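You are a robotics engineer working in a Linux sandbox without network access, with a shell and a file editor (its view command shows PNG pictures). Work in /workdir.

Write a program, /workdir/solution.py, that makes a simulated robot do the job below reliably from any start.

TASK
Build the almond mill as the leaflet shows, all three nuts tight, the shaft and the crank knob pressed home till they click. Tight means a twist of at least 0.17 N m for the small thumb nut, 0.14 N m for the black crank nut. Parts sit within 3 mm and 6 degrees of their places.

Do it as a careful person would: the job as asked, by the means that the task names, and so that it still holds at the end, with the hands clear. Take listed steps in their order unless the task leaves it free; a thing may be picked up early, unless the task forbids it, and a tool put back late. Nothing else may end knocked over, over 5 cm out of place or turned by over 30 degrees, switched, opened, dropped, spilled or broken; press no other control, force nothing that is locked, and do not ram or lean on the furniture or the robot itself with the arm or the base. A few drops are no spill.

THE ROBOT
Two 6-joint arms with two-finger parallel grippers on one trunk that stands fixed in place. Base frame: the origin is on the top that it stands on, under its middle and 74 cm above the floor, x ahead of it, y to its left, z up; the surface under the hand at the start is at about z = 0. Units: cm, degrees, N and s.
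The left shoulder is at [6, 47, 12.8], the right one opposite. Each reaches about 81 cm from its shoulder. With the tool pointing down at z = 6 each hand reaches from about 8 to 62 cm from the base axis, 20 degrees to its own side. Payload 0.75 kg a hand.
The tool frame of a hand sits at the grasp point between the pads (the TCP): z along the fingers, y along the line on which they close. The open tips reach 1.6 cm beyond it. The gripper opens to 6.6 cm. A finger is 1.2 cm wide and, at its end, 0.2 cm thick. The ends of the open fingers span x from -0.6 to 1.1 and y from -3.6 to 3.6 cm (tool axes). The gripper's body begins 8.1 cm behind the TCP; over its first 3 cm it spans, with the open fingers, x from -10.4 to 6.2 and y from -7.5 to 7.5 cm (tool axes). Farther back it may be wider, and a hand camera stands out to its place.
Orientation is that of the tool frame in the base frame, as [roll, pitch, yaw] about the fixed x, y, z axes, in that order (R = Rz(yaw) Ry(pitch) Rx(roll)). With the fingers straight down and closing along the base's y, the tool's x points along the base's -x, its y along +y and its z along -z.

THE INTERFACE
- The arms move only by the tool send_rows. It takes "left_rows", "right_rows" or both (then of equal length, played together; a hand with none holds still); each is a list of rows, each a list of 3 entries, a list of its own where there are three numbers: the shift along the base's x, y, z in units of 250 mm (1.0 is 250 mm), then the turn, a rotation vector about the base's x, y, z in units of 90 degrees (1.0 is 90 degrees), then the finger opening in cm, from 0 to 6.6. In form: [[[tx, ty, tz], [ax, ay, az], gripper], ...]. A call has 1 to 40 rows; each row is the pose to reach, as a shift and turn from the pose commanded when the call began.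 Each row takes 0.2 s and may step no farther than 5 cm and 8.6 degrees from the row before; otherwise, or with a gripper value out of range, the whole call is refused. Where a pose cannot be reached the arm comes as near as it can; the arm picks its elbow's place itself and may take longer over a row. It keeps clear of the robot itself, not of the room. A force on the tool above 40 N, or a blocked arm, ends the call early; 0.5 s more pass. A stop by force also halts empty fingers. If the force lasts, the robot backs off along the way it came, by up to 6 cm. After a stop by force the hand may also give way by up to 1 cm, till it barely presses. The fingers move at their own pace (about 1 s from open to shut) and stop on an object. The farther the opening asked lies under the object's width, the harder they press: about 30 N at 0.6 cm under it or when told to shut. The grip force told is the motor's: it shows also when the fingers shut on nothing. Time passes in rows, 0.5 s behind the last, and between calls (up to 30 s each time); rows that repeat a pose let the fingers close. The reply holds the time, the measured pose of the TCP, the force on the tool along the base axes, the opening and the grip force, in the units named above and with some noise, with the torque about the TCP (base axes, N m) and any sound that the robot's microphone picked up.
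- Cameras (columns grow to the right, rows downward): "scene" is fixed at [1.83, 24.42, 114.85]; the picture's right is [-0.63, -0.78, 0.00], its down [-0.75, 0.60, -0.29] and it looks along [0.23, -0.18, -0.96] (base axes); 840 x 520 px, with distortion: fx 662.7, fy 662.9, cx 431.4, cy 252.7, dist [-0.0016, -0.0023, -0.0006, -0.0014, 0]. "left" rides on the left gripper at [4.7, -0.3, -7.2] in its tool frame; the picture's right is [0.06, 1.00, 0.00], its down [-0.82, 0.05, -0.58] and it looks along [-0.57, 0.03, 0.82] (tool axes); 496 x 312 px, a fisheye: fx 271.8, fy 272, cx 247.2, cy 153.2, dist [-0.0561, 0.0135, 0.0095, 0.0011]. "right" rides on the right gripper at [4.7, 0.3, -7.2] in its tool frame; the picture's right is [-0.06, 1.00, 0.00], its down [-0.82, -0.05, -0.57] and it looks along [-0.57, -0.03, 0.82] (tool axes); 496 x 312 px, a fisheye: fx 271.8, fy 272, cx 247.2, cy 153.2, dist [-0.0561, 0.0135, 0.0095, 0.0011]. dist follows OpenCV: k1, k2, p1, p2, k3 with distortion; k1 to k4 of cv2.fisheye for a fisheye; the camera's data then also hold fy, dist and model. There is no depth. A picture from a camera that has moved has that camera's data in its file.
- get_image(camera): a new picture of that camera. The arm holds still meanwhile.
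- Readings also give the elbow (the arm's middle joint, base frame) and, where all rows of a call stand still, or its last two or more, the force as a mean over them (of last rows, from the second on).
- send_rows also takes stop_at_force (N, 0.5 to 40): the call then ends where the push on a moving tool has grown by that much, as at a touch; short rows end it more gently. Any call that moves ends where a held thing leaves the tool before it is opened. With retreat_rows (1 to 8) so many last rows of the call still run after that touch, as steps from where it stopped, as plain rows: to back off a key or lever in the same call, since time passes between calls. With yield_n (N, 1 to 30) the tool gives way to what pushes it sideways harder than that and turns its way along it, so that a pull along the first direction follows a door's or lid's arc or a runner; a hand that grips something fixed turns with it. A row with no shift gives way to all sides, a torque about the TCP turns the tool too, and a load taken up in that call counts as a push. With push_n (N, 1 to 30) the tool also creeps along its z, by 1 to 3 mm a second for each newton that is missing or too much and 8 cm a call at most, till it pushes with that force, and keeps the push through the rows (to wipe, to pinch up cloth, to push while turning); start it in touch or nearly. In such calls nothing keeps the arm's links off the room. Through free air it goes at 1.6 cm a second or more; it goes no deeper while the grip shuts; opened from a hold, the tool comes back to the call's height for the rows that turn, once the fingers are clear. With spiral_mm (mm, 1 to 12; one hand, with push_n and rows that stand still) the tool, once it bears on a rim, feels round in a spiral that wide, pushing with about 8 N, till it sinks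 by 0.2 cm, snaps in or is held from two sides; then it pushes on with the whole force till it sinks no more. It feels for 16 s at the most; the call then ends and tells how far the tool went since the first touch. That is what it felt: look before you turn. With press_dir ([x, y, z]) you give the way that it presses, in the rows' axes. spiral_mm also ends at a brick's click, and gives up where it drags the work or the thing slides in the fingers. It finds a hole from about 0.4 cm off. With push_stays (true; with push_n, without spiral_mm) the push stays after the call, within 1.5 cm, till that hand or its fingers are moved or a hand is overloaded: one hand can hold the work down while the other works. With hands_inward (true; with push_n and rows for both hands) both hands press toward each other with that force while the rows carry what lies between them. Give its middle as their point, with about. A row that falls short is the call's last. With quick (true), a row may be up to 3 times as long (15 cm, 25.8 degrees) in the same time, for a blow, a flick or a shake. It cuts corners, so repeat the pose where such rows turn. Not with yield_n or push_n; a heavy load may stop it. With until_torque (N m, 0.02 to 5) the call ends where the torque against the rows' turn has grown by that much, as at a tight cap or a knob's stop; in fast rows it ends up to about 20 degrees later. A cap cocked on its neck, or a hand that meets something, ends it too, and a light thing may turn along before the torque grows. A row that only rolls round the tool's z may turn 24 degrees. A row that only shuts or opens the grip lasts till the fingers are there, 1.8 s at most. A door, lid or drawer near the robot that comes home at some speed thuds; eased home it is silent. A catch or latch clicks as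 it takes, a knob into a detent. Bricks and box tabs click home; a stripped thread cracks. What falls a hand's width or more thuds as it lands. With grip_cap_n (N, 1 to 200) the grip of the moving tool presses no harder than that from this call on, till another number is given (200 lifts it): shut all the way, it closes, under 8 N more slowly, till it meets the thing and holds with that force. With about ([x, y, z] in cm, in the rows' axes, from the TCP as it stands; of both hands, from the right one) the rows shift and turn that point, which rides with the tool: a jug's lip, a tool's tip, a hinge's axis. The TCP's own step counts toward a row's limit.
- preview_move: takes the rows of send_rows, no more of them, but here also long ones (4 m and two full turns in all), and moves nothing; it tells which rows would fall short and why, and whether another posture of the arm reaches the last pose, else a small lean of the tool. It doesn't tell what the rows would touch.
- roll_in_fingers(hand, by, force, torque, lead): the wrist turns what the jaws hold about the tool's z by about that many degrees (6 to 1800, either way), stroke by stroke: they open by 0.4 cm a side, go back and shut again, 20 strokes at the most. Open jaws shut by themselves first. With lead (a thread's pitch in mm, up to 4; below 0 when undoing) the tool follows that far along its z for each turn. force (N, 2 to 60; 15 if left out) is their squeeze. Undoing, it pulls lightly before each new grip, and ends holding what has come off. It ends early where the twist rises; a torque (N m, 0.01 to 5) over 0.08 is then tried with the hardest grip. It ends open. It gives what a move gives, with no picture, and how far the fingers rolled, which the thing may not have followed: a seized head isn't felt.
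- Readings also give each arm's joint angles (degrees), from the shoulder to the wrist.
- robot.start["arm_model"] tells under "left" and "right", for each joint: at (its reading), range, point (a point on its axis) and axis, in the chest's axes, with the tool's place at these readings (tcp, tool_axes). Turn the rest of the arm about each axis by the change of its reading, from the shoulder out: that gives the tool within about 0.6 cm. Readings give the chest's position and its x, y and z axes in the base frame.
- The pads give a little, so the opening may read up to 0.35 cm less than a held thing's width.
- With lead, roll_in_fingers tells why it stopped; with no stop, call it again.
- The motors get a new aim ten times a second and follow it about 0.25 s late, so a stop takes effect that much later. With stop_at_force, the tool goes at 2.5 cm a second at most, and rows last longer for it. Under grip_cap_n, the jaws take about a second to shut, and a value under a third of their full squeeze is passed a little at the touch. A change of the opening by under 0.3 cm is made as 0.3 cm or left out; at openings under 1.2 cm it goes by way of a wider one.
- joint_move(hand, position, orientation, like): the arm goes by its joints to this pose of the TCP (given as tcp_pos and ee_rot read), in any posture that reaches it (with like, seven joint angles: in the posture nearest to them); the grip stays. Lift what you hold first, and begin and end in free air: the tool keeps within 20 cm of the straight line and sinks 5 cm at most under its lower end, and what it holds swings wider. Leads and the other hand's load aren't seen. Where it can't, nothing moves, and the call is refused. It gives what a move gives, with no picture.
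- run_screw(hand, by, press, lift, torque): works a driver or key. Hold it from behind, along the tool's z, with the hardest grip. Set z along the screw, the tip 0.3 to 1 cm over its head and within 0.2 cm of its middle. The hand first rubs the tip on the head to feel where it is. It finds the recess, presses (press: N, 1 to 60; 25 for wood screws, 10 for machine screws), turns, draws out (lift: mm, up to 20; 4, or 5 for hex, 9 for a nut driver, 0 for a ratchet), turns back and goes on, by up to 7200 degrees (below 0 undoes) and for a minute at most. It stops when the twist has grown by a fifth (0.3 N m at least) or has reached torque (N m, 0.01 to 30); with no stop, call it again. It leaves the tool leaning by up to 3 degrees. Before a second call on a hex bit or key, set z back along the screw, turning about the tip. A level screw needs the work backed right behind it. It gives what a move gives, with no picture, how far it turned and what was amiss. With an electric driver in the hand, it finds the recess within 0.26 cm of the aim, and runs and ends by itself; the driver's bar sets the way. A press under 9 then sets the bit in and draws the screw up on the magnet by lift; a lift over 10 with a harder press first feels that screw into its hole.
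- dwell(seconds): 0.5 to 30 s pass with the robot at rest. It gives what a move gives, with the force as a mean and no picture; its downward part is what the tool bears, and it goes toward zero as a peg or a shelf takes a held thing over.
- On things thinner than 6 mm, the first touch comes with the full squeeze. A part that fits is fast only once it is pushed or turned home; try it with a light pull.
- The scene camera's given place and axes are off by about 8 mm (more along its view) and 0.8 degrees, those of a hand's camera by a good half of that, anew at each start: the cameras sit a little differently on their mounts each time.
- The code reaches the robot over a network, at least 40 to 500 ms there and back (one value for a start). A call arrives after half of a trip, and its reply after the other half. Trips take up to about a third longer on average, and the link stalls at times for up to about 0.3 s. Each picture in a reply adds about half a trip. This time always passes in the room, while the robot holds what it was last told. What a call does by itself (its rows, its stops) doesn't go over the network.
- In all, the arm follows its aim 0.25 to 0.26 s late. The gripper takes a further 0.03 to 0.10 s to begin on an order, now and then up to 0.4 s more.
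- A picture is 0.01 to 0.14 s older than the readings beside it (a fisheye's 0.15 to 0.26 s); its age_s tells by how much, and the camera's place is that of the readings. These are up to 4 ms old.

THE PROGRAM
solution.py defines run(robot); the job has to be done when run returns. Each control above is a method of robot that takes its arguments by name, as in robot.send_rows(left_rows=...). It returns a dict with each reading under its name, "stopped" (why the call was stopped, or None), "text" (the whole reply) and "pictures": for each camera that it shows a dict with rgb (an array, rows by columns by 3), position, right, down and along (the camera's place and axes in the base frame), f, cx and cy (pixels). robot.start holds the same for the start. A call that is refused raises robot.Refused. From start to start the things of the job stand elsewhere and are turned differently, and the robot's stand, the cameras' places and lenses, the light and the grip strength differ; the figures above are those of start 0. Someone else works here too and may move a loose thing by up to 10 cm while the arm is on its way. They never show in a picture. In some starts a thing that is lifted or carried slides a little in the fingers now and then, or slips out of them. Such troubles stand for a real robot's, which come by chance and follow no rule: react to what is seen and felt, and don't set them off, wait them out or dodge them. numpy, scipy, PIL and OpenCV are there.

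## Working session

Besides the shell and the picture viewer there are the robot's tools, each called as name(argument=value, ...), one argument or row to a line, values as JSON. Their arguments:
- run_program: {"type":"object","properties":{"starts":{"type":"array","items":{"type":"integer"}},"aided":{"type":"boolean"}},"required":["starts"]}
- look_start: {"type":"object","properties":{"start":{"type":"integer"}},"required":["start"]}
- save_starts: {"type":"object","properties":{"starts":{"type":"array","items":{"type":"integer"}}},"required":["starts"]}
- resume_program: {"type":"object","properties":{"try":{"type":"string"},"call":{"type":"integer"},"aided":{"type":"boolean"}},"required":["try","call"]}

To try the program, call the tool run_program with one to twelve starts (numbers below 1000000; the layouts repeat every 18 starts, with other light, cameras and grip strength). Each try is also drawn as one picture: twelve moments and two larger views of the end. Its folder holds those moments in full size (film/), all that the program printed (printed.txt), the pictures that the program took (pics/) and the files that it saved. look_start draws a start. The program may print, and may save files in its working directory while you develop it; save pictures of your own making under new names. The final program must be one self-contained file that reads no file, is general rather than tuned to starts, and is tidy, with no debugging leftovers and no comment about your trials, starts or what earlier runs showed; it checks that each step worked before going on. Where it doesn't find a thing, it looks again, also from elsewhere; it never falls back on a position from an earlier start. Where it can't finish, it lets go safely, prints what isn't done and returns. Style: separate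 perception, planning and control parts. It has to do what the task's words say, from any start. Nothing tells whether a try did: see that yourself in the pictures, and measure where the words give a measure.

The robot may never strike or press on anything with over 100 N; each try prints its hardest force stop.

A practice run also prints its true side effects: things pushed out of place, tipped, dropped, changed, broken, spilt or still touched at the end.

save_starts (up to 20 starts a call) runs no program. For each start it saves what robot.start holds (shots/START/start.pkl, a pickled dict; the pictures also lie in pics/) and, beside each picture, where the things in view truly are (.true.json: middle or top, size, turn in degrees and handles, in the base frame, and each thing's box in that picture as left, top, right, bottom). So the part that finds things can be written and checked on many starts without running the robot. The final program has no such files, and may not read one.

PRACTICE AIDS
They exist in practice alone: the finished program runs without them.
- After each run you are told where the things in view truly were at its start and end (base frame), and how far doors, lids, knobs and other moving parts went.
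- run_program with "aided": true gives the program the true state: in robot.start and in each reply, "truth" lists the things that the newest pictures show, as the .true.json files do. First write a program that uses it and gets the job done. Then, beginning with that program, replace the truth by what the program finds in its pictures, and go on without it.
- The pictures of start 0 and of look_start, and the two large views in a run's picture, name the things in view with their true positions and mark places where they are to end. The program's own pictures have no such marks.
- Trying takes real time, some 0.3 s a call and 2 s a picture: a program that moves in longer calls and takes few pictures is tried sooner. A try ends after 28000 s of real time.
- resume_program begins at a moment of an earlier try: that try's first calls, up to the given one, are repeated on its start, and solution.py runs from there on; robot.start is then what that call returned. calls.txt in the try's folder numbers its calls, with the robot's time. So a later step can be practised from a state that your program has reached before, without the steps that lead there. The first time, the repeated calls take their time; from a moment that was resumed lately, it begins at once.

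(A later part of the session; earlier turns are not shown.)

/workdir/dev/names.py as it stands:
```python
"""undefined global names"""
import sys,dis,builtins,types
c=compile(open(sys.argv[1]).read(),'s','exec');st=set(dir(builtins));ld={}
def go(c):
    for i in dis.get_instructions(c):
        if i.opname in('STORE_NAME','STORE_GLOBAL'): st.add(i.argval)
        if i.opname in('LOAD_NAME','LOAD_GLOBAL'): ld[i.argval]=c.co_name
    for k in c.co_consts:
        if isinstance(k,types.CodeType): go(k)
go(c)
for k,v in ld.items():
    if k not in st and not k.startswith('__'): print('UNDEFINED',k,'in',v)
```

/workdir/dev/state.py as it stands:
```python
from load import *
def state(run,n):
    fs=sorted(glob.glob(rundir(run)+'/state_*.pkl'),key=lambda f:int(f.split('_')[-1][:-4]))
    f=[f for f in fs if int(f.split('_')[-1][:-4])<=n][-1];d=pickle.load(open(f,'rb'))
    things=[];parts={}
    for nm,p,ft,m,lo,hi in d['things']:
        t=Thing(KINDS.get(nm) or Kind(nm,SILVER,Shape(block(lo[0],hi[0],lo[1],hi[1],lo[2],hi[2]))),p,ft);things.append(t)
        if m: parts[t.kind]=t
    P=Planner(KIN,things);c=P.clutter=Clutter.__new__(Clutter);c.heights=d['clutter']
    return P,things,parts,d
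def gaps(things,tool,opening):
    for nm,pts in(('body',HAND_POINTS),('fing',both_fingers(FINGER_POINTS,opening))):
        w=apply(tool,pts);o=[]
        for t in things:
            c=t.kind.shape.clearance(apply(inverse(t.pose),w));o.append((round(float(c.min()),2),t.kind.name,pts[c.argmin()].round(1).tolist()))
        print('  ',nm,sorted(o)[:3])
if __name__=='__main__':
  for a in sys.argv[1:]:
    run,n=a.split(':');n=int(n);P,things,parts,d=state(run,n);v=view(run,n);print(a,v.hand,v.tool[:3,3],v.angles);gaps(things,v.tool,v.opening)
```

View /workdir/v/a.png

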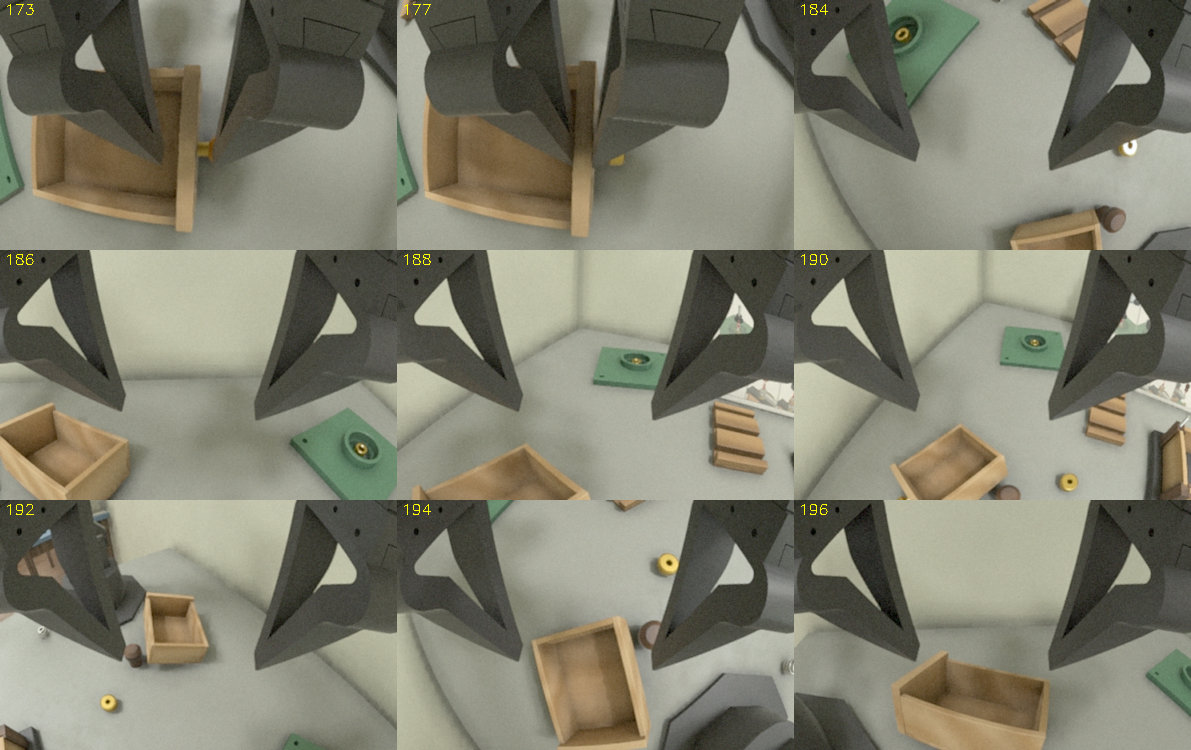

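```bash
cd /workdir/dev; ls; wc src/*; cat mk.sh; cat fp.py; cat ed.py
```

```text
all.py
an10.py
an9.py
an9b.py
at.py
ba005.pkl
cal0.pkl
cal0.py
cal2.py
caltest.py
calx.py
cam.py
chk.sh
crop.py
dims.py
dims2.py
drops.py
dv.py
e.py
e1.py
e2.py
e3.py
e4.py
e5.py
ed.py
far.pkl
final.py
fing.py
fing2.py
fp.py
gs.py
harness.py
hs.py
lg.sh
lib0.py
load.py
mk.sh
mkfinal.py
mont.py
names.py
near.py
plantest.py
rec.py
reid.py
righttest.py
rl.sh
s1.txt
s2.txt
self.pkl
servo2.py
servofit.py
sfm1.py
sfm2.py
sfm3.py
slips.py
src
src_024
src_026
src_030
src_034
src_035
src_036
src_037
src_040
src_041
src_042
st.py
state.py
survey_opt.py
sv.py
t.py
t1.py
tr.py
tracks005.pkl
vm.py
vt.py
x0.py
x1.py
x10.py
x11.py
x12.py
x13.py
x14.py
x15.py
x16.py
x2.py
x3.py
x4.py
x5.py
x6.py
x7.py
x8.py
x9.py
   118    339   2925 src/00_geometry.py
   183   1067   8411 src/10_solids.py
    98    602   4728 src/15_arm.py
   221   1281  10232 src/17_parts.py
    62    332   2402 src/18_leaflet.py
   295   1625  13948 src/20_view.py
   137    787   7433 src/22_calibrate.py
   262   1680  13944 src/24_table.py
   332   2065  17340 src/30_plan.py
   234   1061   9984 src/40_control.py
   308   1478  13007 src/45_skills.py
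   668   3651  35500 src/50_job.py
  2918  15968 139854 total
#!/bin/bash
cd /workdir/dev; cat src/*.py "$@" > ../solution.py; python3 names.py ../solution.py; date
"""views from the pictures of a try without harness"""
from state import *
def _cam(h):
    v=view('044_start100',4 if h=='left' else 30);assert v.hand==h;T=inverse(v.read_tool)@v.read_pose
    p=pickle.load(open(rundir('044_start100')+'/v%d.pkl'%v.n,'rb'))[0];T[:3,3]=apply(inverse(v.read_tool),p['position']);return T
CAM={h:_cam(h) for h in HANDS}
def pics(run):
    fs=sorted([f for f in glob.glob(rundir(run)+'/pics/*.png') if '/000_' not in f],key=lambda f:int(os.path.basename(f).split('_')[0]))
    ns=[int(l.split()[0]) for l in open(rundir(run)+'/calls.txt') if 'get_image' in l]
    assert len(fs)==len(ns),(len(fs),len(ns));return dict(zip(ns,fs))
def pv(run,n,cal=None,opening=6.59):
    f=pics(run)[n];h=f[:-4].split('_')[-1];p=json.load(open(f[:-3]+'json'));p['rgb']=cv2.imread(f)[...,::-1].copy()
    T=make_pose(p['position'],Rotation.from_matrix(np.array([p[k] for k in('right','down','along')]).T).as_matrix())@inverse(CAM[h])
    v=View(p,cal[h] if cal else Calibration(KIN[h]),KIN[h].solve(T),T,opening);v.hand=h;v.n=n;return v
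def resurvey(run,cache=True):
    f=rundir(run)+'/resurvey.pkl';ns=list(pics(run))[:18]
    if not(cache and os.path.exists(f)):
        V=[pv(run,n) for n in ns];cal={h:Calibration(KIN[h]) for h in HANDS}
        things=[Thing(MAST,shift())]+[Thing(STAND,shift(*KIN[h].shoulder[:2])) for h in HANDS]
        C=Calibrator(cal,{h:[v for v in V if v.hand==h] for h in HANDS});scr=find_leaflet(C.feature_points());things+=scr
        table=TableMap(C.views,scr);found=recognise(table,LARGE,things);found+=recognise(table,SMALL,things+found);C.level(found)
        things+=[Thing(k,t.pose@p) for t in found for k,p in CONTENTS.get(t.kind,[(t.kind,shift())])]
        pickle.dump(({h:(c.joints,c.mount) for h,c in cal.items()},[(t.kind.name,t.pose,t.kind.shape.low,t.kind.shape.high) for t in things],Clutter(C.views,things).heights),open(f,'wb'))
    c,th,cl=pickle.load(open(f,'rb'));cal={h:Calibration(KIN[h],*c[h]) for h in HANDS}
    things=[Thing(KINDS.get(nm) or Kind(nm,SILVER,Shape(block(lo[0],hi[0],lo[1],hi[1],lo[2],hi[2]))),p) for nm,p,lo,hi in th]
    P=Planner(KIN,things);P.clutter=Clutter.__new__(Clutter);P.clutter.heights=cl
    return cal,things,P,[pv(run,n,cal) for n in ns]
def sheet(V,items=(),z=.85,cols=3,**k):
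    ims=[]
    for v in V:
        im=np.ascontiguousarray(overlay(v,items,z=z,**k));cv2.putText(im,str(v.n),(4,14),0,.5,(255,255,0),1);ims.append(im)
    mont(ims,cols,1)
if __name__=='__main__':
    for run in sys.argv[1:]:
        cal,things,P,V=resurvey(run);print(run,len(things),'; '.join('%s %.1f %.1f'%(t.kind.name,*t.middle[:2]) for t in things[3:]))
import glob
def f(n): return glob.glob(f'/workdir/dev/src/{n}_*.py')[0]
def rep(n,a,b,cnt=1):
    p=f(n) if isinstance(n,int) else n;s=open(p).read();assert s.count(a)>=1,('missing',a[:60]);assert cnt!=1 or s.count(a)==1,('many',a[:60]);open(p,'w').write(s.replace(a,b))
def span(n,a,b,new):
    p=f(n) if isinstance(n,int) else n;s=open(p).read();assert s.count(a)==1,(s.count(a),a);i=s.index(a);j=s.index(b,i+1) if b else len(s);open(p,'w').write(s[:i]+new+s[j:])
```

```bash
cd /workdir/dev; cat src/50_job.py
```

```text
# ======================================================================================
# THE JOB
# ======================================================================================

# Tool poses whose pictures cover the table and, between them, turn every joint.
SURVEY = {
    "left": [(33, 20, 30, 70, 20, 0), (16, 23, 29, 50, 40, 20), (16, 14, 21, 10, 10, -10),
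             (23, 7, 26, 0, 40, -10), (38, 4, 23, -50, -10, 10), (42, 37, 25, 30, 20, -20),
             (26, 40, 28, 10, 20, -20), (32, 41, 26, -110, 30, -10), (39, 36, 29, -180, 40, -30),
             (34, 11, 30, 170, 30, 0)],
    "right": [(37, -11, 30, 170, 20, -10), (38, -22, 25, -180, 40, 20), (22, -23, 25, 90, 30, -10),
              (23, 3, 20, 40, -20, 0), (19, -26, 22, 0, 40, 10), (36, -23, 29, -30, 20, 20),
              (44, -19, 27, -50, 10, 20), (19, -12, 22, -90, 20, -30)]}
LARGE = [BASE, DECK, DRAWER, FULL_RACK, HOPPER]
SMALL = [FULL_HOLDER, PEG, THUMB_NUT, THUMB_NUT, CONE, RING, WORM, BRIDGE, BUSH, CRANK, SPACER,
         CRANK_NUT, KNOB]
LOOKALIKES = [{THUMB_NUT, BUSH}, {CONE, CRANK_NUT}]
SURE = 0.5
# Where to try a part that does not go in at once, in cm: a spiral like a sunflower's.
SPOTS = np.array([np.sqrt(count) * turn_z(137.5 * count)[:3, 0] for count in range(9)])


class Scout:
    """Finds the things on the table, and finds them again when they are not where they were."""

    def __init__(self, hands, things):
        self.hands, self.things = hands, things
        self.screens = []

    def survey(self):
        arms = self.hands.arms
        self.things[:] = [Thing(MAST, shift())]
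        self.things += [Thing(STAND, shift(*arm.kinematics.shoulder[:2])) for arm in arms.values()]
        views = {hand: [self.hands.travel(hand, station(*pose)).look() for pose in SURVEY[hand]]
                 for hand in HANDS}
        calibrator = Calibrator({hand: arm.calibration for hand, arm in arms.items()}, views)
        self.screens = find_leaflet(calibrator.feature_points())
        self.things += self.screens
        table = TableMap(calibrator.views, self.screens)
        found = recognise(table, LARGE, self.things)
        found += recognise(table, SMALL, self.things + found)
        calibrator.level(found)
        self.things += [Thing(kind, thing.pose @ place) for thing in found
                        for kind, place in CONTENTS.get(thing.kind, [(thing.kind, shift())])]
        self.hands.planner.clutter = Clutter(calibrator.views, self.things)
        for hand, arm in arms.items(): log('cal', hand, arm.calibration.joints, arm.calibration.mount)  #D
        for thing in self.things: log('thing', thing.kind.name, show(thing.kind, thing.pose))  #D
        log('MISSING', [k.name for k in LARGE + SMALL if not any(t.kind is k for t in found)], len(found))  #D

    def look_at(self, points, distance):
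        """A view of each point, all by the same hand but from different sides."""
        hands, views = HANDS, []
        for point in points:
            def sameness(tool):
                way = unit(apply(tool, self.hands.arms[FITTER].kinematics.camera) - point)
                return sum(2 * max(0, 0.8 - norm(way - unit(view.eye - point))) for view in views)

            hand, tool = self.hands.planner.vantage(hands, point, distance, sameness)
            if hand is not None:
                hands = [hand]
                views.append(self.hands.travel(hand, tool).look())
        return views

    def examine(self, guess):
        """Looks closely at a part's middle and ends; gives a score and the thing as it lies."""
        shape = guess.kind.shape
        sizes = shape.high - shape.low
        points = [apply(guess.pose, shape.middle + (share * sizes[0], 0, 0))
                  for share in (0, -0.35, 0.35)]
        self.things.append(guess)
        try:
            views = self.look_at(points, 3.5 + np.median(sizes))
        finally:
            self.things.remove(guess)
        score, thing = identify(views, guess, self.things) if views else (0, guess)
        failures = sum(flat_distance(tool, thing.pose) < 1 + thing.kind.shape.radius
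                       for tool in self.hands.planner.failures)
        return score - 0.06 * max(0, failures - 1), thing

    def guesses(self, kind, x, y):
        """What may be a part of the kind, as seen from high above a place; the likeliest first."""
        views = self.look_at([(x, y, 0)] * 2, 22)
        if not views:
            return []
        table = TableMap(views, self.screens, ((x - 20, x + 20), (y - 20, y + 20)))
        known = [thing for thing in self.things if (kind, thing.kind) != (PANEL, RACK)]
        found = [(score - 0.3 * self.hands.planner.clutter(thing.pose[None, :3, 3])[0], thing)
                 for attitude in attitudes(kind)
                 for score, thing in sightings(table, attitude, 3, known)]
        found.sort(key=first, reverse=True)
        log('GUESSES', kind.name, x, y, *['%.2f %s' % (s, t.middle[:2]) for s, t in sorted(found, key=first, reverse=True)[:4]], truth(kind, shift(x, y)))  #D
        return [thing for score, thing in found[:4] if score > SURE]

    def seek(self, kind, last=None, places=()):
        """Looks for a part where it last was, then round some places, then over the whole table."""
        sweep = [(x, y) for y in (42, 22, 0, -22) for x in (12, 32, 52)]
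        if last:
            self.things.remove(last)
            sweep.sort(key=lambda place: norm(last.middle[:2] - place))
        rounds = (self.guesses(kind, *place) for place in [*places, *sweep])
        best, tried = (0, last), []
        try:
            for count, guesses in enumerate(itertools.chain([[last] if last else []], rounds)):
                enough = SURE - 0.05 - 0.04 * min(count, 2)
                for guess in guesses:
                    if best[0] < enough and all(norm(guess.middle - point) > 1 for point in tried):
                        tried.append(guess.middle)
                        best = max(best, self.examine(guess), key=first)
                if best[0] >= enough:
                    last = best[1]
                    return last
            raise GiveUp(f"the {kind.name} cannot be found")
        finally:
            self.things += [last] if last else []


class Handler:
    """Picks things up, watches them in the fingers, and puts them down."""

    def __init__(self, hands, things):
        self.hands, self.planner, self.things = hands, hands.planner, things
        self.hold, self.origin, self.lost = None, None, {}

    def others(self, thing):
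        return bodies_near(self.things, thing.pose, thing)

    def doubt(self, thing, place):
        """Notes that a loose thing has to be looked for round a place."""
        if not thing.fitted:
            self.lost[thing] = place[:2, 3]

    def lose(self, thing, reason="is not where it should be"):
        self.doubt(thing, thing.pose)
        raise Setback(f"the {thing.kind.name} {reason}")

    def measure(self, views, thing, within, lift):
        """Finds a thing near its last place; the shaft is told best by the holder it stands in."""
        shape, inside = thing.kind.shape, np.eye(4)
        others = self.others(thing)
        if thing.kind is SHAFT and thing.pose[2, 3] < 1:
            shape, inside = FULL_HOLDER.shape, dict(CONTENTS[FULL_HOLDER])[SHAFT]
            others = [body for body in others if body[0] is not HOLDER.shape]
        fit = locate(views, shape, thing.pose @ inverse(inside), within,
                     5 * within * bool(thing.kind.period), others, lift=lift)
        log('SEEN', thing.kind.name, len(views), 'sup %.2f' % fit.support, fit.count, (fit.pose @ inside - thing.pose)[:3, 3], show(thing.kind, fit.pose @ inside), truth(thing.kind, fit.pose)); mark(views[-1], thing.kind, fit.pose @ inside)  #D
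        if fit.support < (SURE - 0.1 if flat_distance(fit.pose, thing.pose) > 0.3 else SURE / 2):
            self.lose(thing)
        thing.pose = fit.pose @ inside
        return fit

    def check_kind(self, views, thing, support):
        """Puts right two parts that were taken for each other from afar."""
        for rival in [other for other in self.things if not other.fitted
                      and {other.kind, thing.kind} in LOOKALIKES][:1]:
            fit = locate(views, rival.kind.shape, thing.pose, 0.3, 0, self.others(thing),
                         lift=0.005)
            log('RIVAL', rival.kind.name, '%.2f' % fit.support)  #D
            if fit.support > support + 0.08:
                thing.kind, rival.kind = rival.kind, thing.kind
                raise Setback(f"the {thing.kind.name} was taken for the {rival.kind.name}")

    def reach(self, choice, pose, height=0.0):
        """Brings the open fingers round a thing, as the choice says."""
        tool = pose @ choice.stance
        arm = self.hands.travel(choice.hand, self.planner.overview(choice.hand, tool, [0]))
        arm.ordered_opening = choice.grip.opening
        high, low = arm.tool[2, 3] - tool[2, 3] - 1, height + 2
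        arm.follow([self.planner.within_reach(arm.hand, raised(tool, rise))
                    for rise in (high, low) if rise >= low], pace=2)
        plunge = Plunge(arm, inverse(choice.stance), pose)
        plunge.approach(height, wary=True)
        return plunge

    def pick(self, thing, choice, rise=3.5):
        self.planner.failures.append(choice.tool)
        if thing.kind.righted:
            self.doubt(thing, thing.pose)
        thing.pose = choice.tool @ inverse(choice.stance)
        arm = self.hands.travel(choice.hand, self.planner.overview(choice.hand, choice.tool))
        views = [arm.look()]
        self.measure(views, thing, 1.2, lift=0.003)
        plunge = self.reach(choice, thing.pose, 0.45)
        views.append(arm.look())
        self.check_kind(views, thing, self.measure(views, thing, 0.3, lift=0.3).support)
        plunge.goal = thing.pose
        plunge.grasp(choice.grip.width)
        arm.stay(1, touching=True)
        view = arm.look()
        fit = self.in_fingers(view, thing, choice.grip)
        log('GRIPPED', thing.kind.name, 'w', arm.opening, 'sup %.2f' % fit.support, fit.count, 'tilt %.1f' % tilt_of(fit.pose), 'moved', view.tool[:3, :3].T @ (fit.pose - thing.pose)[:3, 3], 'd', (inverse(view.tool) @ fit.pose - inverse(choice.stance))[:3, 3]); mark(view, thing.kind, fit.pose)  #D
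        if fit.support < SURE / 3 or not -0.45 < arm.opening - choice.grip.width < 0.3:
            self.lose(thing)
        self.planner.failures.clear()
        self.lost.pop(thing, None)
        thing.pose = fit.pose
        self.origin = copy(thing)
        self.hold = Hold(arm, thing, choice.grip, inverse(view.tool) @ fit.pose)
        Plunge(arm, self.hold.pose, thing.pose).go(rise)
        self.hold.regard_as(choice.into)

    def in_fingers(self, view, thing, grip):
        """Finds a thing that the shutting fingers may have pushed along the table."""
        pads, others = shift(*grip.point) @ turn_z(grip.yaw), self.others(thing)
        shape, pushes = thing.kind.shape, offsets_within(0.04, 0.4, 0.4)
        _, pushed = search([view], shape, [thing.pose], pushes, others)[0]
        near, far = (
            refine([view], shape, pose, (across, 1, 0.001, 0.05, 0.05, 3), others, pads, reach)
            for pose, across, reach in ((thing.pose, 0.004, 6), (pushed, 0.05, 4)))
        return far if far.support > near.support + 0.15 and not thing.kind.rest else near

    def check_hold(self):
        """Looks at what the fingers hold, and allows for its having slid or swung."""
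        hold = self.hold
        view, shape = hold.arm.look(), hold.thing.kind.shape
        others = bodies_near(self.things, view.tool, hold.thing)
        down = -view.tool[2, :3]
        pads = shift(*PAD) @ turn_y(heading((down[2], down[0])))
        slides = np.outer(np.arange(-0.4, min(shape.height, 2.5), 0.04), down)
        swings = [pads @ turn_y(angle) @ inverse(pads) @ hold.pose for angle in range(-20, 21)]
        guesses = [hold.pose] + [search([view], shape, poses, offsets, others, carried=True)[0][1]
                                 for poses, offsets in (([hold.pose], slides), (swings, IN_PLACE))]
        fits = [refine([view], shape, guess, (0.002, 0.01, slide, 0.05, swing, 0.1), others,
                       inverse(guess) @ pads, carried=True)
                for guess, slide, swing in zip(guesses, (0.005, 0.1, 0.002), (0.03, 0.03, 2))]
        far = norm((fits[1].pose - hold.pose)[:3, 3]) > 0.3
        large = max(shape.radius, shape.height / 2) > 3
        doubts = (0, 0.05 if far else 0.15, 0.07 if large else 0.15)
        fit = fits[np.argmax([fit.support - doubt for fit, doubt in zip(fits, doubts)])]
        log('HELD', hold.thing.kind.name, 'w', hold.arm.opening, 'sup', np.array([f.support for f in fits]), 'took', [f is fit for f in fits].index(True), 'same', (fits[0].pose - hold.pose)[:3, 3], 'slid %.2f' % (fits[1].pose - hold.pose)[2, 3], 'swung %.1f' % rotation_between(hold.pose, fits[2].pose)[1], show(hold.thing.kind, view.tool @ fit.pose), truth(hold.thing.kind, view.tool @ fit.pose)); mark(view, hold.thing.kind, view.tool @ fit.pose)  #D
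        if fit.support > SURE - 0.2:
            hold.pose = fit.pose

    def release(self, pose, rise=2.5):
        hold, self.hold = self.hold, None
        hold.thing.pose = pose
        hold.arm.play([hold.arm.angles], touching=True)
        hold.arm.set_opening(hold.grip.width + 0.9)
        if rise:
            Plunge(hold.arm, inverse(hold.arm.tool) @ pose, pose).go(rise)

    def set_down(self, spot):
        """Stands the held thing on the table, or in the rest that it was taken from."""
        hold = self.hold
        arm, thing = hold.arm, hold.thing
        _, tool = self.planner.best_turn(arm.hand, thing.kind, spot, inverse(hold.pose),
                                         hold.grip.slack, 2, [thing])
        spot, entry = tool @ hold.pose, thing.kind.rest
        self.hands.travel(arm.hand, raised(tool, entry + 2.5), hold)
        self.check_hold()
        plunge = Plunge(arm, hold.pose, spot, entry)
        plunge.approach(entry + 0.4)
        for aside in SPOTS[1:]:
            plunge.sink(-1, 1.5, 0.4)
            if plunge.height < 0.4 or not entry:
                break
            plunge.back_off(0.07 * aside)
        self.release(spot, 2 + thing.kind.shape.height / 2)

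    def let_go(self):
        """Puts back what is held unless it is in its seat, and takes the hands clear."""
        if hold := self.hold:
            if not hold.gone and not hold.thing.fitted:
                with suppress(Setback):
                    hold.regard_as(self.origin.kind)
                    self.set_down(self.origin.pose)
            self.hold = None
            self.doubt(hold.thing, hold.arm.tool)
        for arm in [self.hands.arms[hand] for hand in self.hands.away]:
            with suppress(Setback):
                arm.set_opening(arm.opening + 1.2)
            with suppress(Setback):
                arm.move(self.planner.within_reach(arm.hand, raised(arm.tool, 4)))
< truncated lines 273-388 >
...et_go()
        raise GiveUp(reason)

    def find_lost(self):
        for thing, place in list(self.handler.lost.items()):
            self.scout.seek(thing.kind.standing, thing, [place])
            del self.handler.lost[thing]

    def take(self, step):
        heard = len(self.link.replies)
        self.persist(self.place, step)
        thing, choice, turn = self.mounted[step]
        if step.drops_in:
            self.persist(self.confirm, thing, step, choice, turn)
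        self.mill.parts[step.kind] = thing
        if step.thrust and not self.link.clicked_since(heard):
            self.persist(self.press_home, thing, step)
        if step.pinch and not self.link.clicked_since(heard):
            self.persist(self.pinch_home, thing, step)
        if step.torque:
            self.persist(self.tighten, thing, step)
        if CRANK_NUT in self.mill.parts:
            self.persist(self.turn_crank_back)

    def loose(self, kind):
        things = [thing for thing in self.things
                  if thing.kind.standing is kind and not thing.fitted]
        return things or [self.scout.seek(kind)]

    def study_base(self):
        """Measures the base from near, where its grooves tell its back from its front."""
        base = self.mill.parts.get(BASE) or self.loose(BASE)[0]
        views = self.scout.look_at([apply(base.pose, (0, 0, 5))] * 2, 13)
        if not views:
            self.handler.lose(base, "cannot be seen from near")
        others = self.handler.others(base)
        fits = [locate(views, BASE.shape, base.pose @ turn_z(yaw), 1.5, 12, others, lift=0.1)
                for yaw in (0, 180)]
        fit = max(fits, key=lambda fit: fit.support)
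        log('BASE', [round(f.support, 3) for f in fits], show(BASE, fit.pose), truth(BASE)); [mark(view, BASE, fit.pose) for view in views]  #D
        self.mill.parts.clear()
        base.fitted = False
        if fit.support < SURE:
            self.handler.lose(base)
        base.pose, base.fitted, self.mill.parts[BASE] = fit.pose, True, base

    def draw_near(self):
        """Slides the base a little toward the fitting arm, if a stud is at the end of its reach."""
        base = self.mill.parts[BASE]
        post, slide = self.planner.slide(base)
        if post is not None:
            choice = self.planner.transfer(FITTER, post, slide @ post.pose, 5)
            log('===== DRAW', slide[:3, 3], choice.cost)  #D
            arm = self.handler.reach(choice, choice.tool @ inverse(choice.stance)).arm
            arm.set_opening(0, grip_cap_n=200)
            arm.home_in(slide @ choice.tool, within=0.6, pace=0.4)
            arm.play([arm.angles] * 2, touching=True)
            base.pose = shift(*(arm.tool - choice.tool)[:2, 3]) @ base.pose
            self.handler.let_go()
            self.study_base()

    def make_room(self):
        """Moves aside the parts that lie so near the base that the mill would come in the way."""
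        for thing in self.planner.hemmed_in(self.mill.parts[BASE]):
            choice, spot = self.planner.staging(thing)
            log('===== ROOM', thing.kind.name, choice.hand, 'cost %.1f' % choice.cost, 'tilt', choice.tilt, 'spot', spot[:2, 3])  #D
            self.relay(thing, choice, spot)

    def place(self, step):
        """Brings a part to its seat, with stops between if it has to be righted or passed on."""
        for _ in range(9):
            if step in self.mounted:
                return
            (choice, spot), thing = min(
                ((self.planner.delivery(thing, self.mill.seat(step), step.rise + 2.5), thing)
                 for thing in self.loose(step.kind)),
                key=lambda plan: plan[0][0].cost + 5 * (plan[1].kind is not step.kind))
            log('=====', step.kind.name, 'att %.0f>%.0f' % (tilt_of(thing.kind.lie), tilt_of((choice.into or thing.kind).lie)), choice.hand, 'cost %.1f' % choice.cost, 'tilt', choice.tilt, 'spot', spot is not None and spot[:2, 3])  #D
            if choice.cost > HOPELESS:
                self.handler.lose(thing, "cannot be got at")
            if spot is None:
                self.mount(thing, choice, step)
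            else:
                self.relay(thing, choice, spot)
        raise Setback(f"the {step.kind.name} could not be brought within reach")

    def relay(self, thing, choice, spot):
        """Takes a part to another place on the table; one that had fallen may do so again."""
        fallen = thing.kind.righted
        self.handler.pick(thing, choice)
        self.handler.set_down(spot)
        if fallen:
            self.scout.seek(thing.kind.standing, thing, [spot[:2, 3]])

    def mount(self, thing, choice, step):
        _, tool = self.planner.best_turn(FITTER, step.kind, self.mill.seat(step), choice.placing,
                                         choice.grip.slack, step.rise + 2.5, [thing])
        turn = inverse(self.mill.seat(step)) @ tool @ inverse(choice.placing)
        lookout = raised(tool, max(0, step.rise - 1.5))
        goal = self.mill.sight(step, self.mill.inspect(lookout)) @ turn
        self.handler.pick(thing, choice)
        for spots in (0.06 * SPOTS, -0.08 * SPOTS[1:], 0.12 * SPOTS):
            if self.insert(step, goal, spots):
                break
            goal = self.mill.sight(step, self.mill.inspect(lookout, self.handler.hold)) @ turn
        else:
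            raise Setback(f"the {step.kind.name} does not go in")
        thing.pose, thing.fitted = self.mill.seat(step), True
        self.mounted[step] = thing, choice, turn
        if step.thrust:
            press(self.handler.hold.arm)
        self.handler.release(thing.pose, 0 if step.torque else 2.5)

    def insert(self, step, goal, spots):
        """Feels the held part into its place; tells whether it got there."""
        hold, large = self.handler.hold, step.kind.shape.radius > 3
        self.hands.travel(FITTER, raised(goal @ inverse(hold.pose), step.rise + 2.5), hold)
        self.handler.check_hold()
        plunge = Plunge(hold.arm, hold.pose, goal, step.entry)
        plunge.aside = spots[0]
        entry = step.entry
        if entry - step.stop < 0.3:
            entry = plunge.feel_rim()
        else:
            plunge.approach(entry + 0.35)
        seated = step.stop + entry - step.entry
        for spot in spots[1:]:
            entered = plunge.tap(entry, 0.3 if large else 0.45) or plunge.height < seated
            log('TAP', entered, 'h %.2f' % (plunge.height - step.entry), plunge.offset[:3], 'bear %.1f' % plunge.bearing)  #D
            if not entered:
                plunge.back_off(spot)
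                if step.kind is SHAFT:
                    self.handler.check_hold()
                    plunge.held = hold.pose
            elif large and self.hangs(plunge) or not plunge.settle(seated, step.leeway):
                mark(hold.arm.look(), step.kind, hold.arm.tool @ hold.pose); log('STUCK', plunge.offset, truth(step.kind, goal))  #D
                break
            else:
                log('BOTTOM', plunge.offset)  #D
                return True
        plunge.go(step.rise + 1.5)
        return False

    def hangs(self, plunge):
        """Tells whether a part has caught by a corner, and swings on though it is shaken."""
        swing = 0.0
        for size in (1, 1.5):
            self.handler.check_hold()
            swing, before = norm(rotation_between(plunge.held, self.handler.hold.pose)), swing
            if swing < before + 1:
                return False
            log('CAUGHT', swing)  #D
            plunge.jiggle(size, 0.15)
            plunge.sink(plunge.height - 0.3, 2.5, 0.3)
        self.handler.check_hold()
        return norm(rotation_between(plunge.held, self.handler.hold.pose)) > 4

    def confirm(self, thing, step, choice, turn):
        """Looks at a part that was felt to go in, and sets it right if it is clearly astray."""
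        strict, passable = (step.leeway, 0.4, 3), (0.45, 0.6, 6)
        for limits in (strict, strict, passable):
            views = self.mill.inspect(self.mill.seat(step) @ turn @ choice.stance)
            goal = self.mill.seat(step) @ turn
            fit = locate(views, thing.kind.shape, goal, 0.5, 4 * bool(thing.kind.period),
                         self.handler.others(thing), lift=0.3, lean=1)
            miss = inverse(goal) @ fit.pose
            log('PLACED', thing.kind.name, 'sup %.2f' % fit.support, fit.count, miss[:3, 3], rotation_between(goal, fit.pose), show(thing.kind, goal), truth(thing.kind, fit.pose)); [mark(view, thing.kind, fit.pose) for view in views]  #D
            if fit.support < SURE / 2:
                raise Setback(f"the {thing.kind.name} is not seen in its place")
            astray = np.greater((norm(miss[:2, 3]), miss[2, 3], abs(yaw_of(miss))), limits).any()
            if fit.support < SURE or not astray:
                return
            self.handler.pick(thing, replace(choice, tool=fit.pose @ choice.stance), rise=0.8)
            hold = self.handler.hold
            Plunge(hold.arm, hold.pose, goal).settle(0.4, step.leeway)
            self.handler.release(self.mill.seat(step))
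        raise Setback(f"the {thing.kind.name} does not sit as it should")

    def press_home(self, thing, step):
        """Bears on the top of a part that has not clicked, with the fingers setting it upright."""
        kind = replace(thing.kind, grips=(step.thrust,))
        choice = self.planner.transfer(FITTER, Thing(kind, thing.pose), thing.pose, 3)
        views = self.mill.inspect(choice.tool)
        goal = self.mill.sight(step, views)
        leans = [goal @ turn_z(way) @ turn_x(lean)
                 for way in range(0, 360, 10) for lean in (0, 3, 6)]
        _, pose = search(views, kind.shape, leans, IN_PLACE, self.handler.others(thing))[0]
        log('LEAN', _, rotation_between(goal, pose), truth(SHAFT)); [mark(view, SHAFT, pose) for view in views]  #D
        goal, choice = goal @ turn_z(yaw_of(inverse(goal) @ pose)), replace(choice, tilt=0)
        _, tool = self.planner.best_turn(FITTER, replace(kind, period=180), goal, choice.stance,
                                         choice.grip.opening, 3)
        plunge = self.handler.reach(choice, tool @ inverse(choice.stance), 0.8)
        plunge.arm.set_opening(0, grip_cap_n=10)
        plunge.sink(-0.3, 6)
        clicked = press(plunge.arm, 34)
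        log('PRESS', clicked, plunge.offset)  #D
        self.handler.let_go()
        if not clicked:
            raise Setback(f"the {thing.kind.name} does not click home")

    def pinch_home(self, thing, step):
        """Squeezes a part onto its guide from above and below, so that the mill takes no load."""
        choice = self.planner.pinch(thing, step.pinch, self.mill.parts[step.guide])
        if not np.isfinite(choice.cost):
            raise GiveUp(f"no hand gets round the {thing.kind.name}")
        log('===== PINCH', choice.hand, choice.cost, choice.grip, self.planner.kinematics[choice.hand].solve(choice.tool))  #D
        arm = self.hands.travel(choice.hand, choice.tool @ shift(z=-STANDOFF))
        views, pose, others = [], thing.pose, self.handler.others(thing)
        for back, within in ((STANDOFF / 2, 1.2), (0, 0.3)):
            views.append(arm.look())
            offsets = offsets_within(0.08, within, within, within)
            _, pose = search(views, thing.kind.shape, [pose], offsets, others)[0]
            fit = refine(views, thing.kind.shape, pose, (0.3, 0.3, 0.3, 1, 1, 0), others)
            log('SIDE', 'sup %.2f' % fit.support, fit.count, (fit.pose - thing.pose)[:3, 3], rotation_between(thing.pose, fit.pose)); mark(views[-1], thing.kind, fit.pose)  #D
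            if fit.support < SURE - 0.1:
                raise Setback(f"the {thing.kind.name} is not seen on the {step.guide.name}")
            pose = make_pose(fit.pose[:3, 3], pose[:3, :3])
            arm.home_in(pose @ choice.stance @ shift(z=-back), within=0.25)
        clicked = squeeze(arm)
        arm.move(arm.tool @ shift(z=-STANDOFF), pace=0.8, touching=True)
        if not clicked:
            raise Setback(f"the {thing.kind.name} does not click home")

    def turn_crank_back(self):
        """Turns the crank to where the leaflet shows it, as its nut drags it round."""
        crank = self.mill.parts[CRANK]
        for within in (1.2, 1.2, 1.2, 2.4):
            goal = self.mill.seat(CRANK_STEP)
            choice = self.planner.transfer(FITTER, Thing(FITTED_CRANK, goal), goal, 5)
            astray = self.mill.crank_turn(self.mill.inspect(choice.tool))
            if abs(astray) < within:
                return
            goal = self.mill.seat(CRANK_STEP)
            crank.pose = goal @ turn_z(astray)
            arm = self.handler.reach(choice, crank.pose).arm
            arm.set_opening(0, grip_cap_n=20)
            arm.follow([goal @ turn_z(yaw) @ choice.stance for yaw in np.linspace(astray, 0, 12)],
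                       pace=0.3, swing=3, rest=4, touching=True)
            arm.set_opening(choice.grip.opening)
            crank.pose = goal
            Plunge(arm, inverse(arm.tool) @ goal, goal).go(5)
        raise Setback("the crank does not stay where the leaflet shows it")

    def tighten(self, thing, step):
        """Sets the hand upright round a nut, and screws the nut down till it is tight."""
        grip, arm = thing.kind.grips[0], self.hands.arms[FITTER]
        stance = grip.tool(0)

        def nearest_upright():
            return thing.pose @ turn_z(yaw_of(inverse(thing.pose) @ arm.tool @ DOWN)) @ stance

        if norm(apply(arm.tool, PAD) - apply(thing.pose, grip.point)) > 1.5:
            self.mill.inspect(nearest_upright())
            _, tool = self.planner.best_turn(FITTER, thing.kind, thing.pose, stance,
                                             grip.opening, 1)
            self.handler.reach(Choice(0, FITTER, grip, 0, tool), tool @ inverse(stance), 0.3)
        tool = raised(thing.pose @ stance, 0.2)
        if tilt_of(arm.tool @ DOWN) > 3:
            arm.move(raised(nearest_upright(), 0.4))
        twists = self.planner.twist_range(FITTER, tool, grip.opening)
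        tight = Spanner(arm, tool, grip.width, twists).screw(step)
        log('SCREW', tight, twists)  #D
        if not tight:
            raise Setback(f"the {thing.kind.name} does not get tight")
        Plunge(arm, inverse(arm.tool) @ thing.pose, thing.pose).go(2.5)


def run(robot):
    """Builds the mill, tells how that went, and takes both hands clear."""
    builder = Builder(robot)
    try:
        resume(builder) or builder.build()
        print("The mill is built: three nuts felt tight, shaft and knob heard to click.")
        log('END')  #D
    except GiveUp as reason:
        log('GIVEUP', reason)  #D
        left = ", ".join(step.kind.name for step in LEAFLET[len(builder.done):])
        print(f"Stopped: {reason}. Not done: {left}.")
    for hand in HANDS:
        with suppress(Setback):
            builder.hands.rest(hand)
```

```bash
cd /workdir/dev; sed -n 270,392p src/50_job.py
```

```text
                arm.set_opening(arm.opening + 1.2)
            with suppress(Setback):
                arm.move(self.planner.within_reach(arm.hand, raised(arm.tool, 4)))
                arm.anchor()


class Mill:
    """The parts that are put together, and where they stand."""

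    def __init__(self, scout):
        self.scout, self.hands, self.things = scout, scout.hands, scout.things
        self.parts = {}

    def seat(self, step):
        return self.parts[step.guide].pose @ step.seat

    def inspect(self, tool, hold=None):
        """Looks at the mill from above a tool pose, from two sides, and measures it anew."""
        overview = self.hands.planner.overview
        views = [self.hands.travel(FITTER, pose, hold).look()
                 for pose in (overview(FITTER, tool, [0]), overview(FITTER, tool))]
        frame = self.parts.get(DECK, self.parts[BASE])
        others = bodies_near(self.things, frame.pose, frame)
        for within, turn in ((0.5, 2), (2, 10)):
            fit = locate(views, *frame.body, within, turn, others, lift=0.3, lean=0.1)
            log('TRACK', frame.kind.name, 'sup %.2f' % fit.support, fit.count, (fit.pose - frame.pose)[:3, 3], rotation_between(frame.pose, fit.pose), show(frame.kind, fit.pose), truth(frame.kind)); [mark(view, frame.kind, fit.pose) for view in views]  #D
            if fit.support > SURE:
                self.shift_by(fit.pose @ inverse(frame.pose))
                break
        if fit.support < SURE - 0.12 and fit.count > 150:
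            if hold is None:
                self.find_again(frame)
            raise Setback("the mill is not where it stood")
        return views

    def find_again(self, frame):
        """Looks for all that is built as for one thing."""
        base, built = self.parts[BASE].pose, [thing for thing in self.things if thing.fitted]
        shape = Shape(*(Moved(solid, inverse(base) @ thing.pose)
                        for thing in built for solid in thing.kind.shape.solids))
        whole = Thing(Kind("mill", frame.kind.look, shape, 360), base)
        loose = [thing for thing in self.things if not thing.fitted]
        self.things[:] = loose + [whole]
        try:
            found = self.scout.seek(whole.kind, whole, [base[:2, 3]])
        finally:
            self.things[:] = loose + built
        self.shift_by(found.pose @ inverse(base))

    def shift_by(self, motion):
        for thing in self.things:
            if thing.fitted:
                thing.pose = motion @ thing.pose

    def sight(self, step, views):
        """A step's seat, measured on its guide where that stands out from the frame."""
        guide = self.parts[step.guide]
        others = bodies_near(self.things, guide.pose, guide)
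        if step.guide is CRANK:
            fit = locate(views, *guide.body, 0.1, 25, others, lift=0.05, lean=1)
        elif step.guide is SHAFT:
            fit = refine(views, *guide.body, (0.01, 0.01, 0.01, 0, 0, 0), others, reach=3)
        else:
            return self.seat(step)
        log('MOUTH', 'sup %.2f' % fit.support, fit.count, (fit.pose - guide.pose)[:3, 3], rotation_between(guide.pose, fit.pose)); [mark(view, guide.kind, fit.pose) for view in views]  #D
        return (fit.pose if fit.support > SURE - 0.1 else guide.pose) @ step.seat

    def crank_turn(self, views):
        """By how many degrees the crank is turned from where the leaflet shows it."""
        goal, shape = self.seat(CRANK_STEP), CRANK_WITH_KNOB if KNOB in self.parts else CRANK.shape
        others = [thing.body for thing in self.things
                  if thing.fitted and thing.kind not in (CRANK, KNOB)]
        turns = [goal @ turn_z(yaw) @ turn_y(CRANK_DROOP) for yaw in np.arange(-100, 40, 1.5)]
        _, pose = search(views, shape, turns, offsets_within(0.06, 0.06, 0.06), others, doubt=60)[0]
        fit = refine(views, shape, pose, (0.03, 0.03, 0.05, 1, 1, 3), others)
        log('CRANK', 'sup %.2f' % fit.support, fit.count, 'astray %.1f' % yaw_of(inverse(goal) @ fit.pose), 'goal %.1f' % yaw_of(goal), truth(CRANK), truth(BASE)); [mark(view, CRANK, fit.pose) for view in views]  #D
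        if fit.support < SURE - 0.15:
            raise Setback("the crank is not seen on the shaft")
        return yaw_of(inverse(goal) @ fit.pose)


class Builder:
    """Takes the steps of the leaflet one by one, and checks each."""

    def __init__(self, robot):
        self.link, self.things, self.done = Link(robot), [], []
        self.hands = Hands(self.link, self.things)
        self.planner = self.hands.planner
        self.scout = Scout(self.hands, self.things)
        self.handler = Handler(self.hands, self.things)
        self.mill = Mill(self.scout)
        self.mounted = {}

    def build(self):
        self.persist(self.scout.survey)
        self.persist(self.study_base)
        self.persist(self.draw_near)
        with suppress(GiveUp):
            self.persist(self.make_room)
        self.go_on()

    def go_on(self):
        for step in LEAFLET[len(self.done):]:
            checkpoint(self)  #D
            self.take(step)
            self.done.append(step)

    def persist(self, action, *arguments):
        """Tries an action anew, a few times, after a setback or a fit that has no solution."""
        for _ in range(8):
            try:
                self.find_lost()
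                return action(*arguments)
            except (Setback, np.linalg.LinAlgError) as setback:
                log('SETBACK', setback)  #D
                reason = str(setback)
                print(f"Setback: {reason}.")
                self.planner.nearest += isinstance(setback, FellShort)
                self.handler.let_go()
        raise GiveUp(reason)

    def find_lost(self):
        for thing, place in list(self.handler.lost.items()):
```

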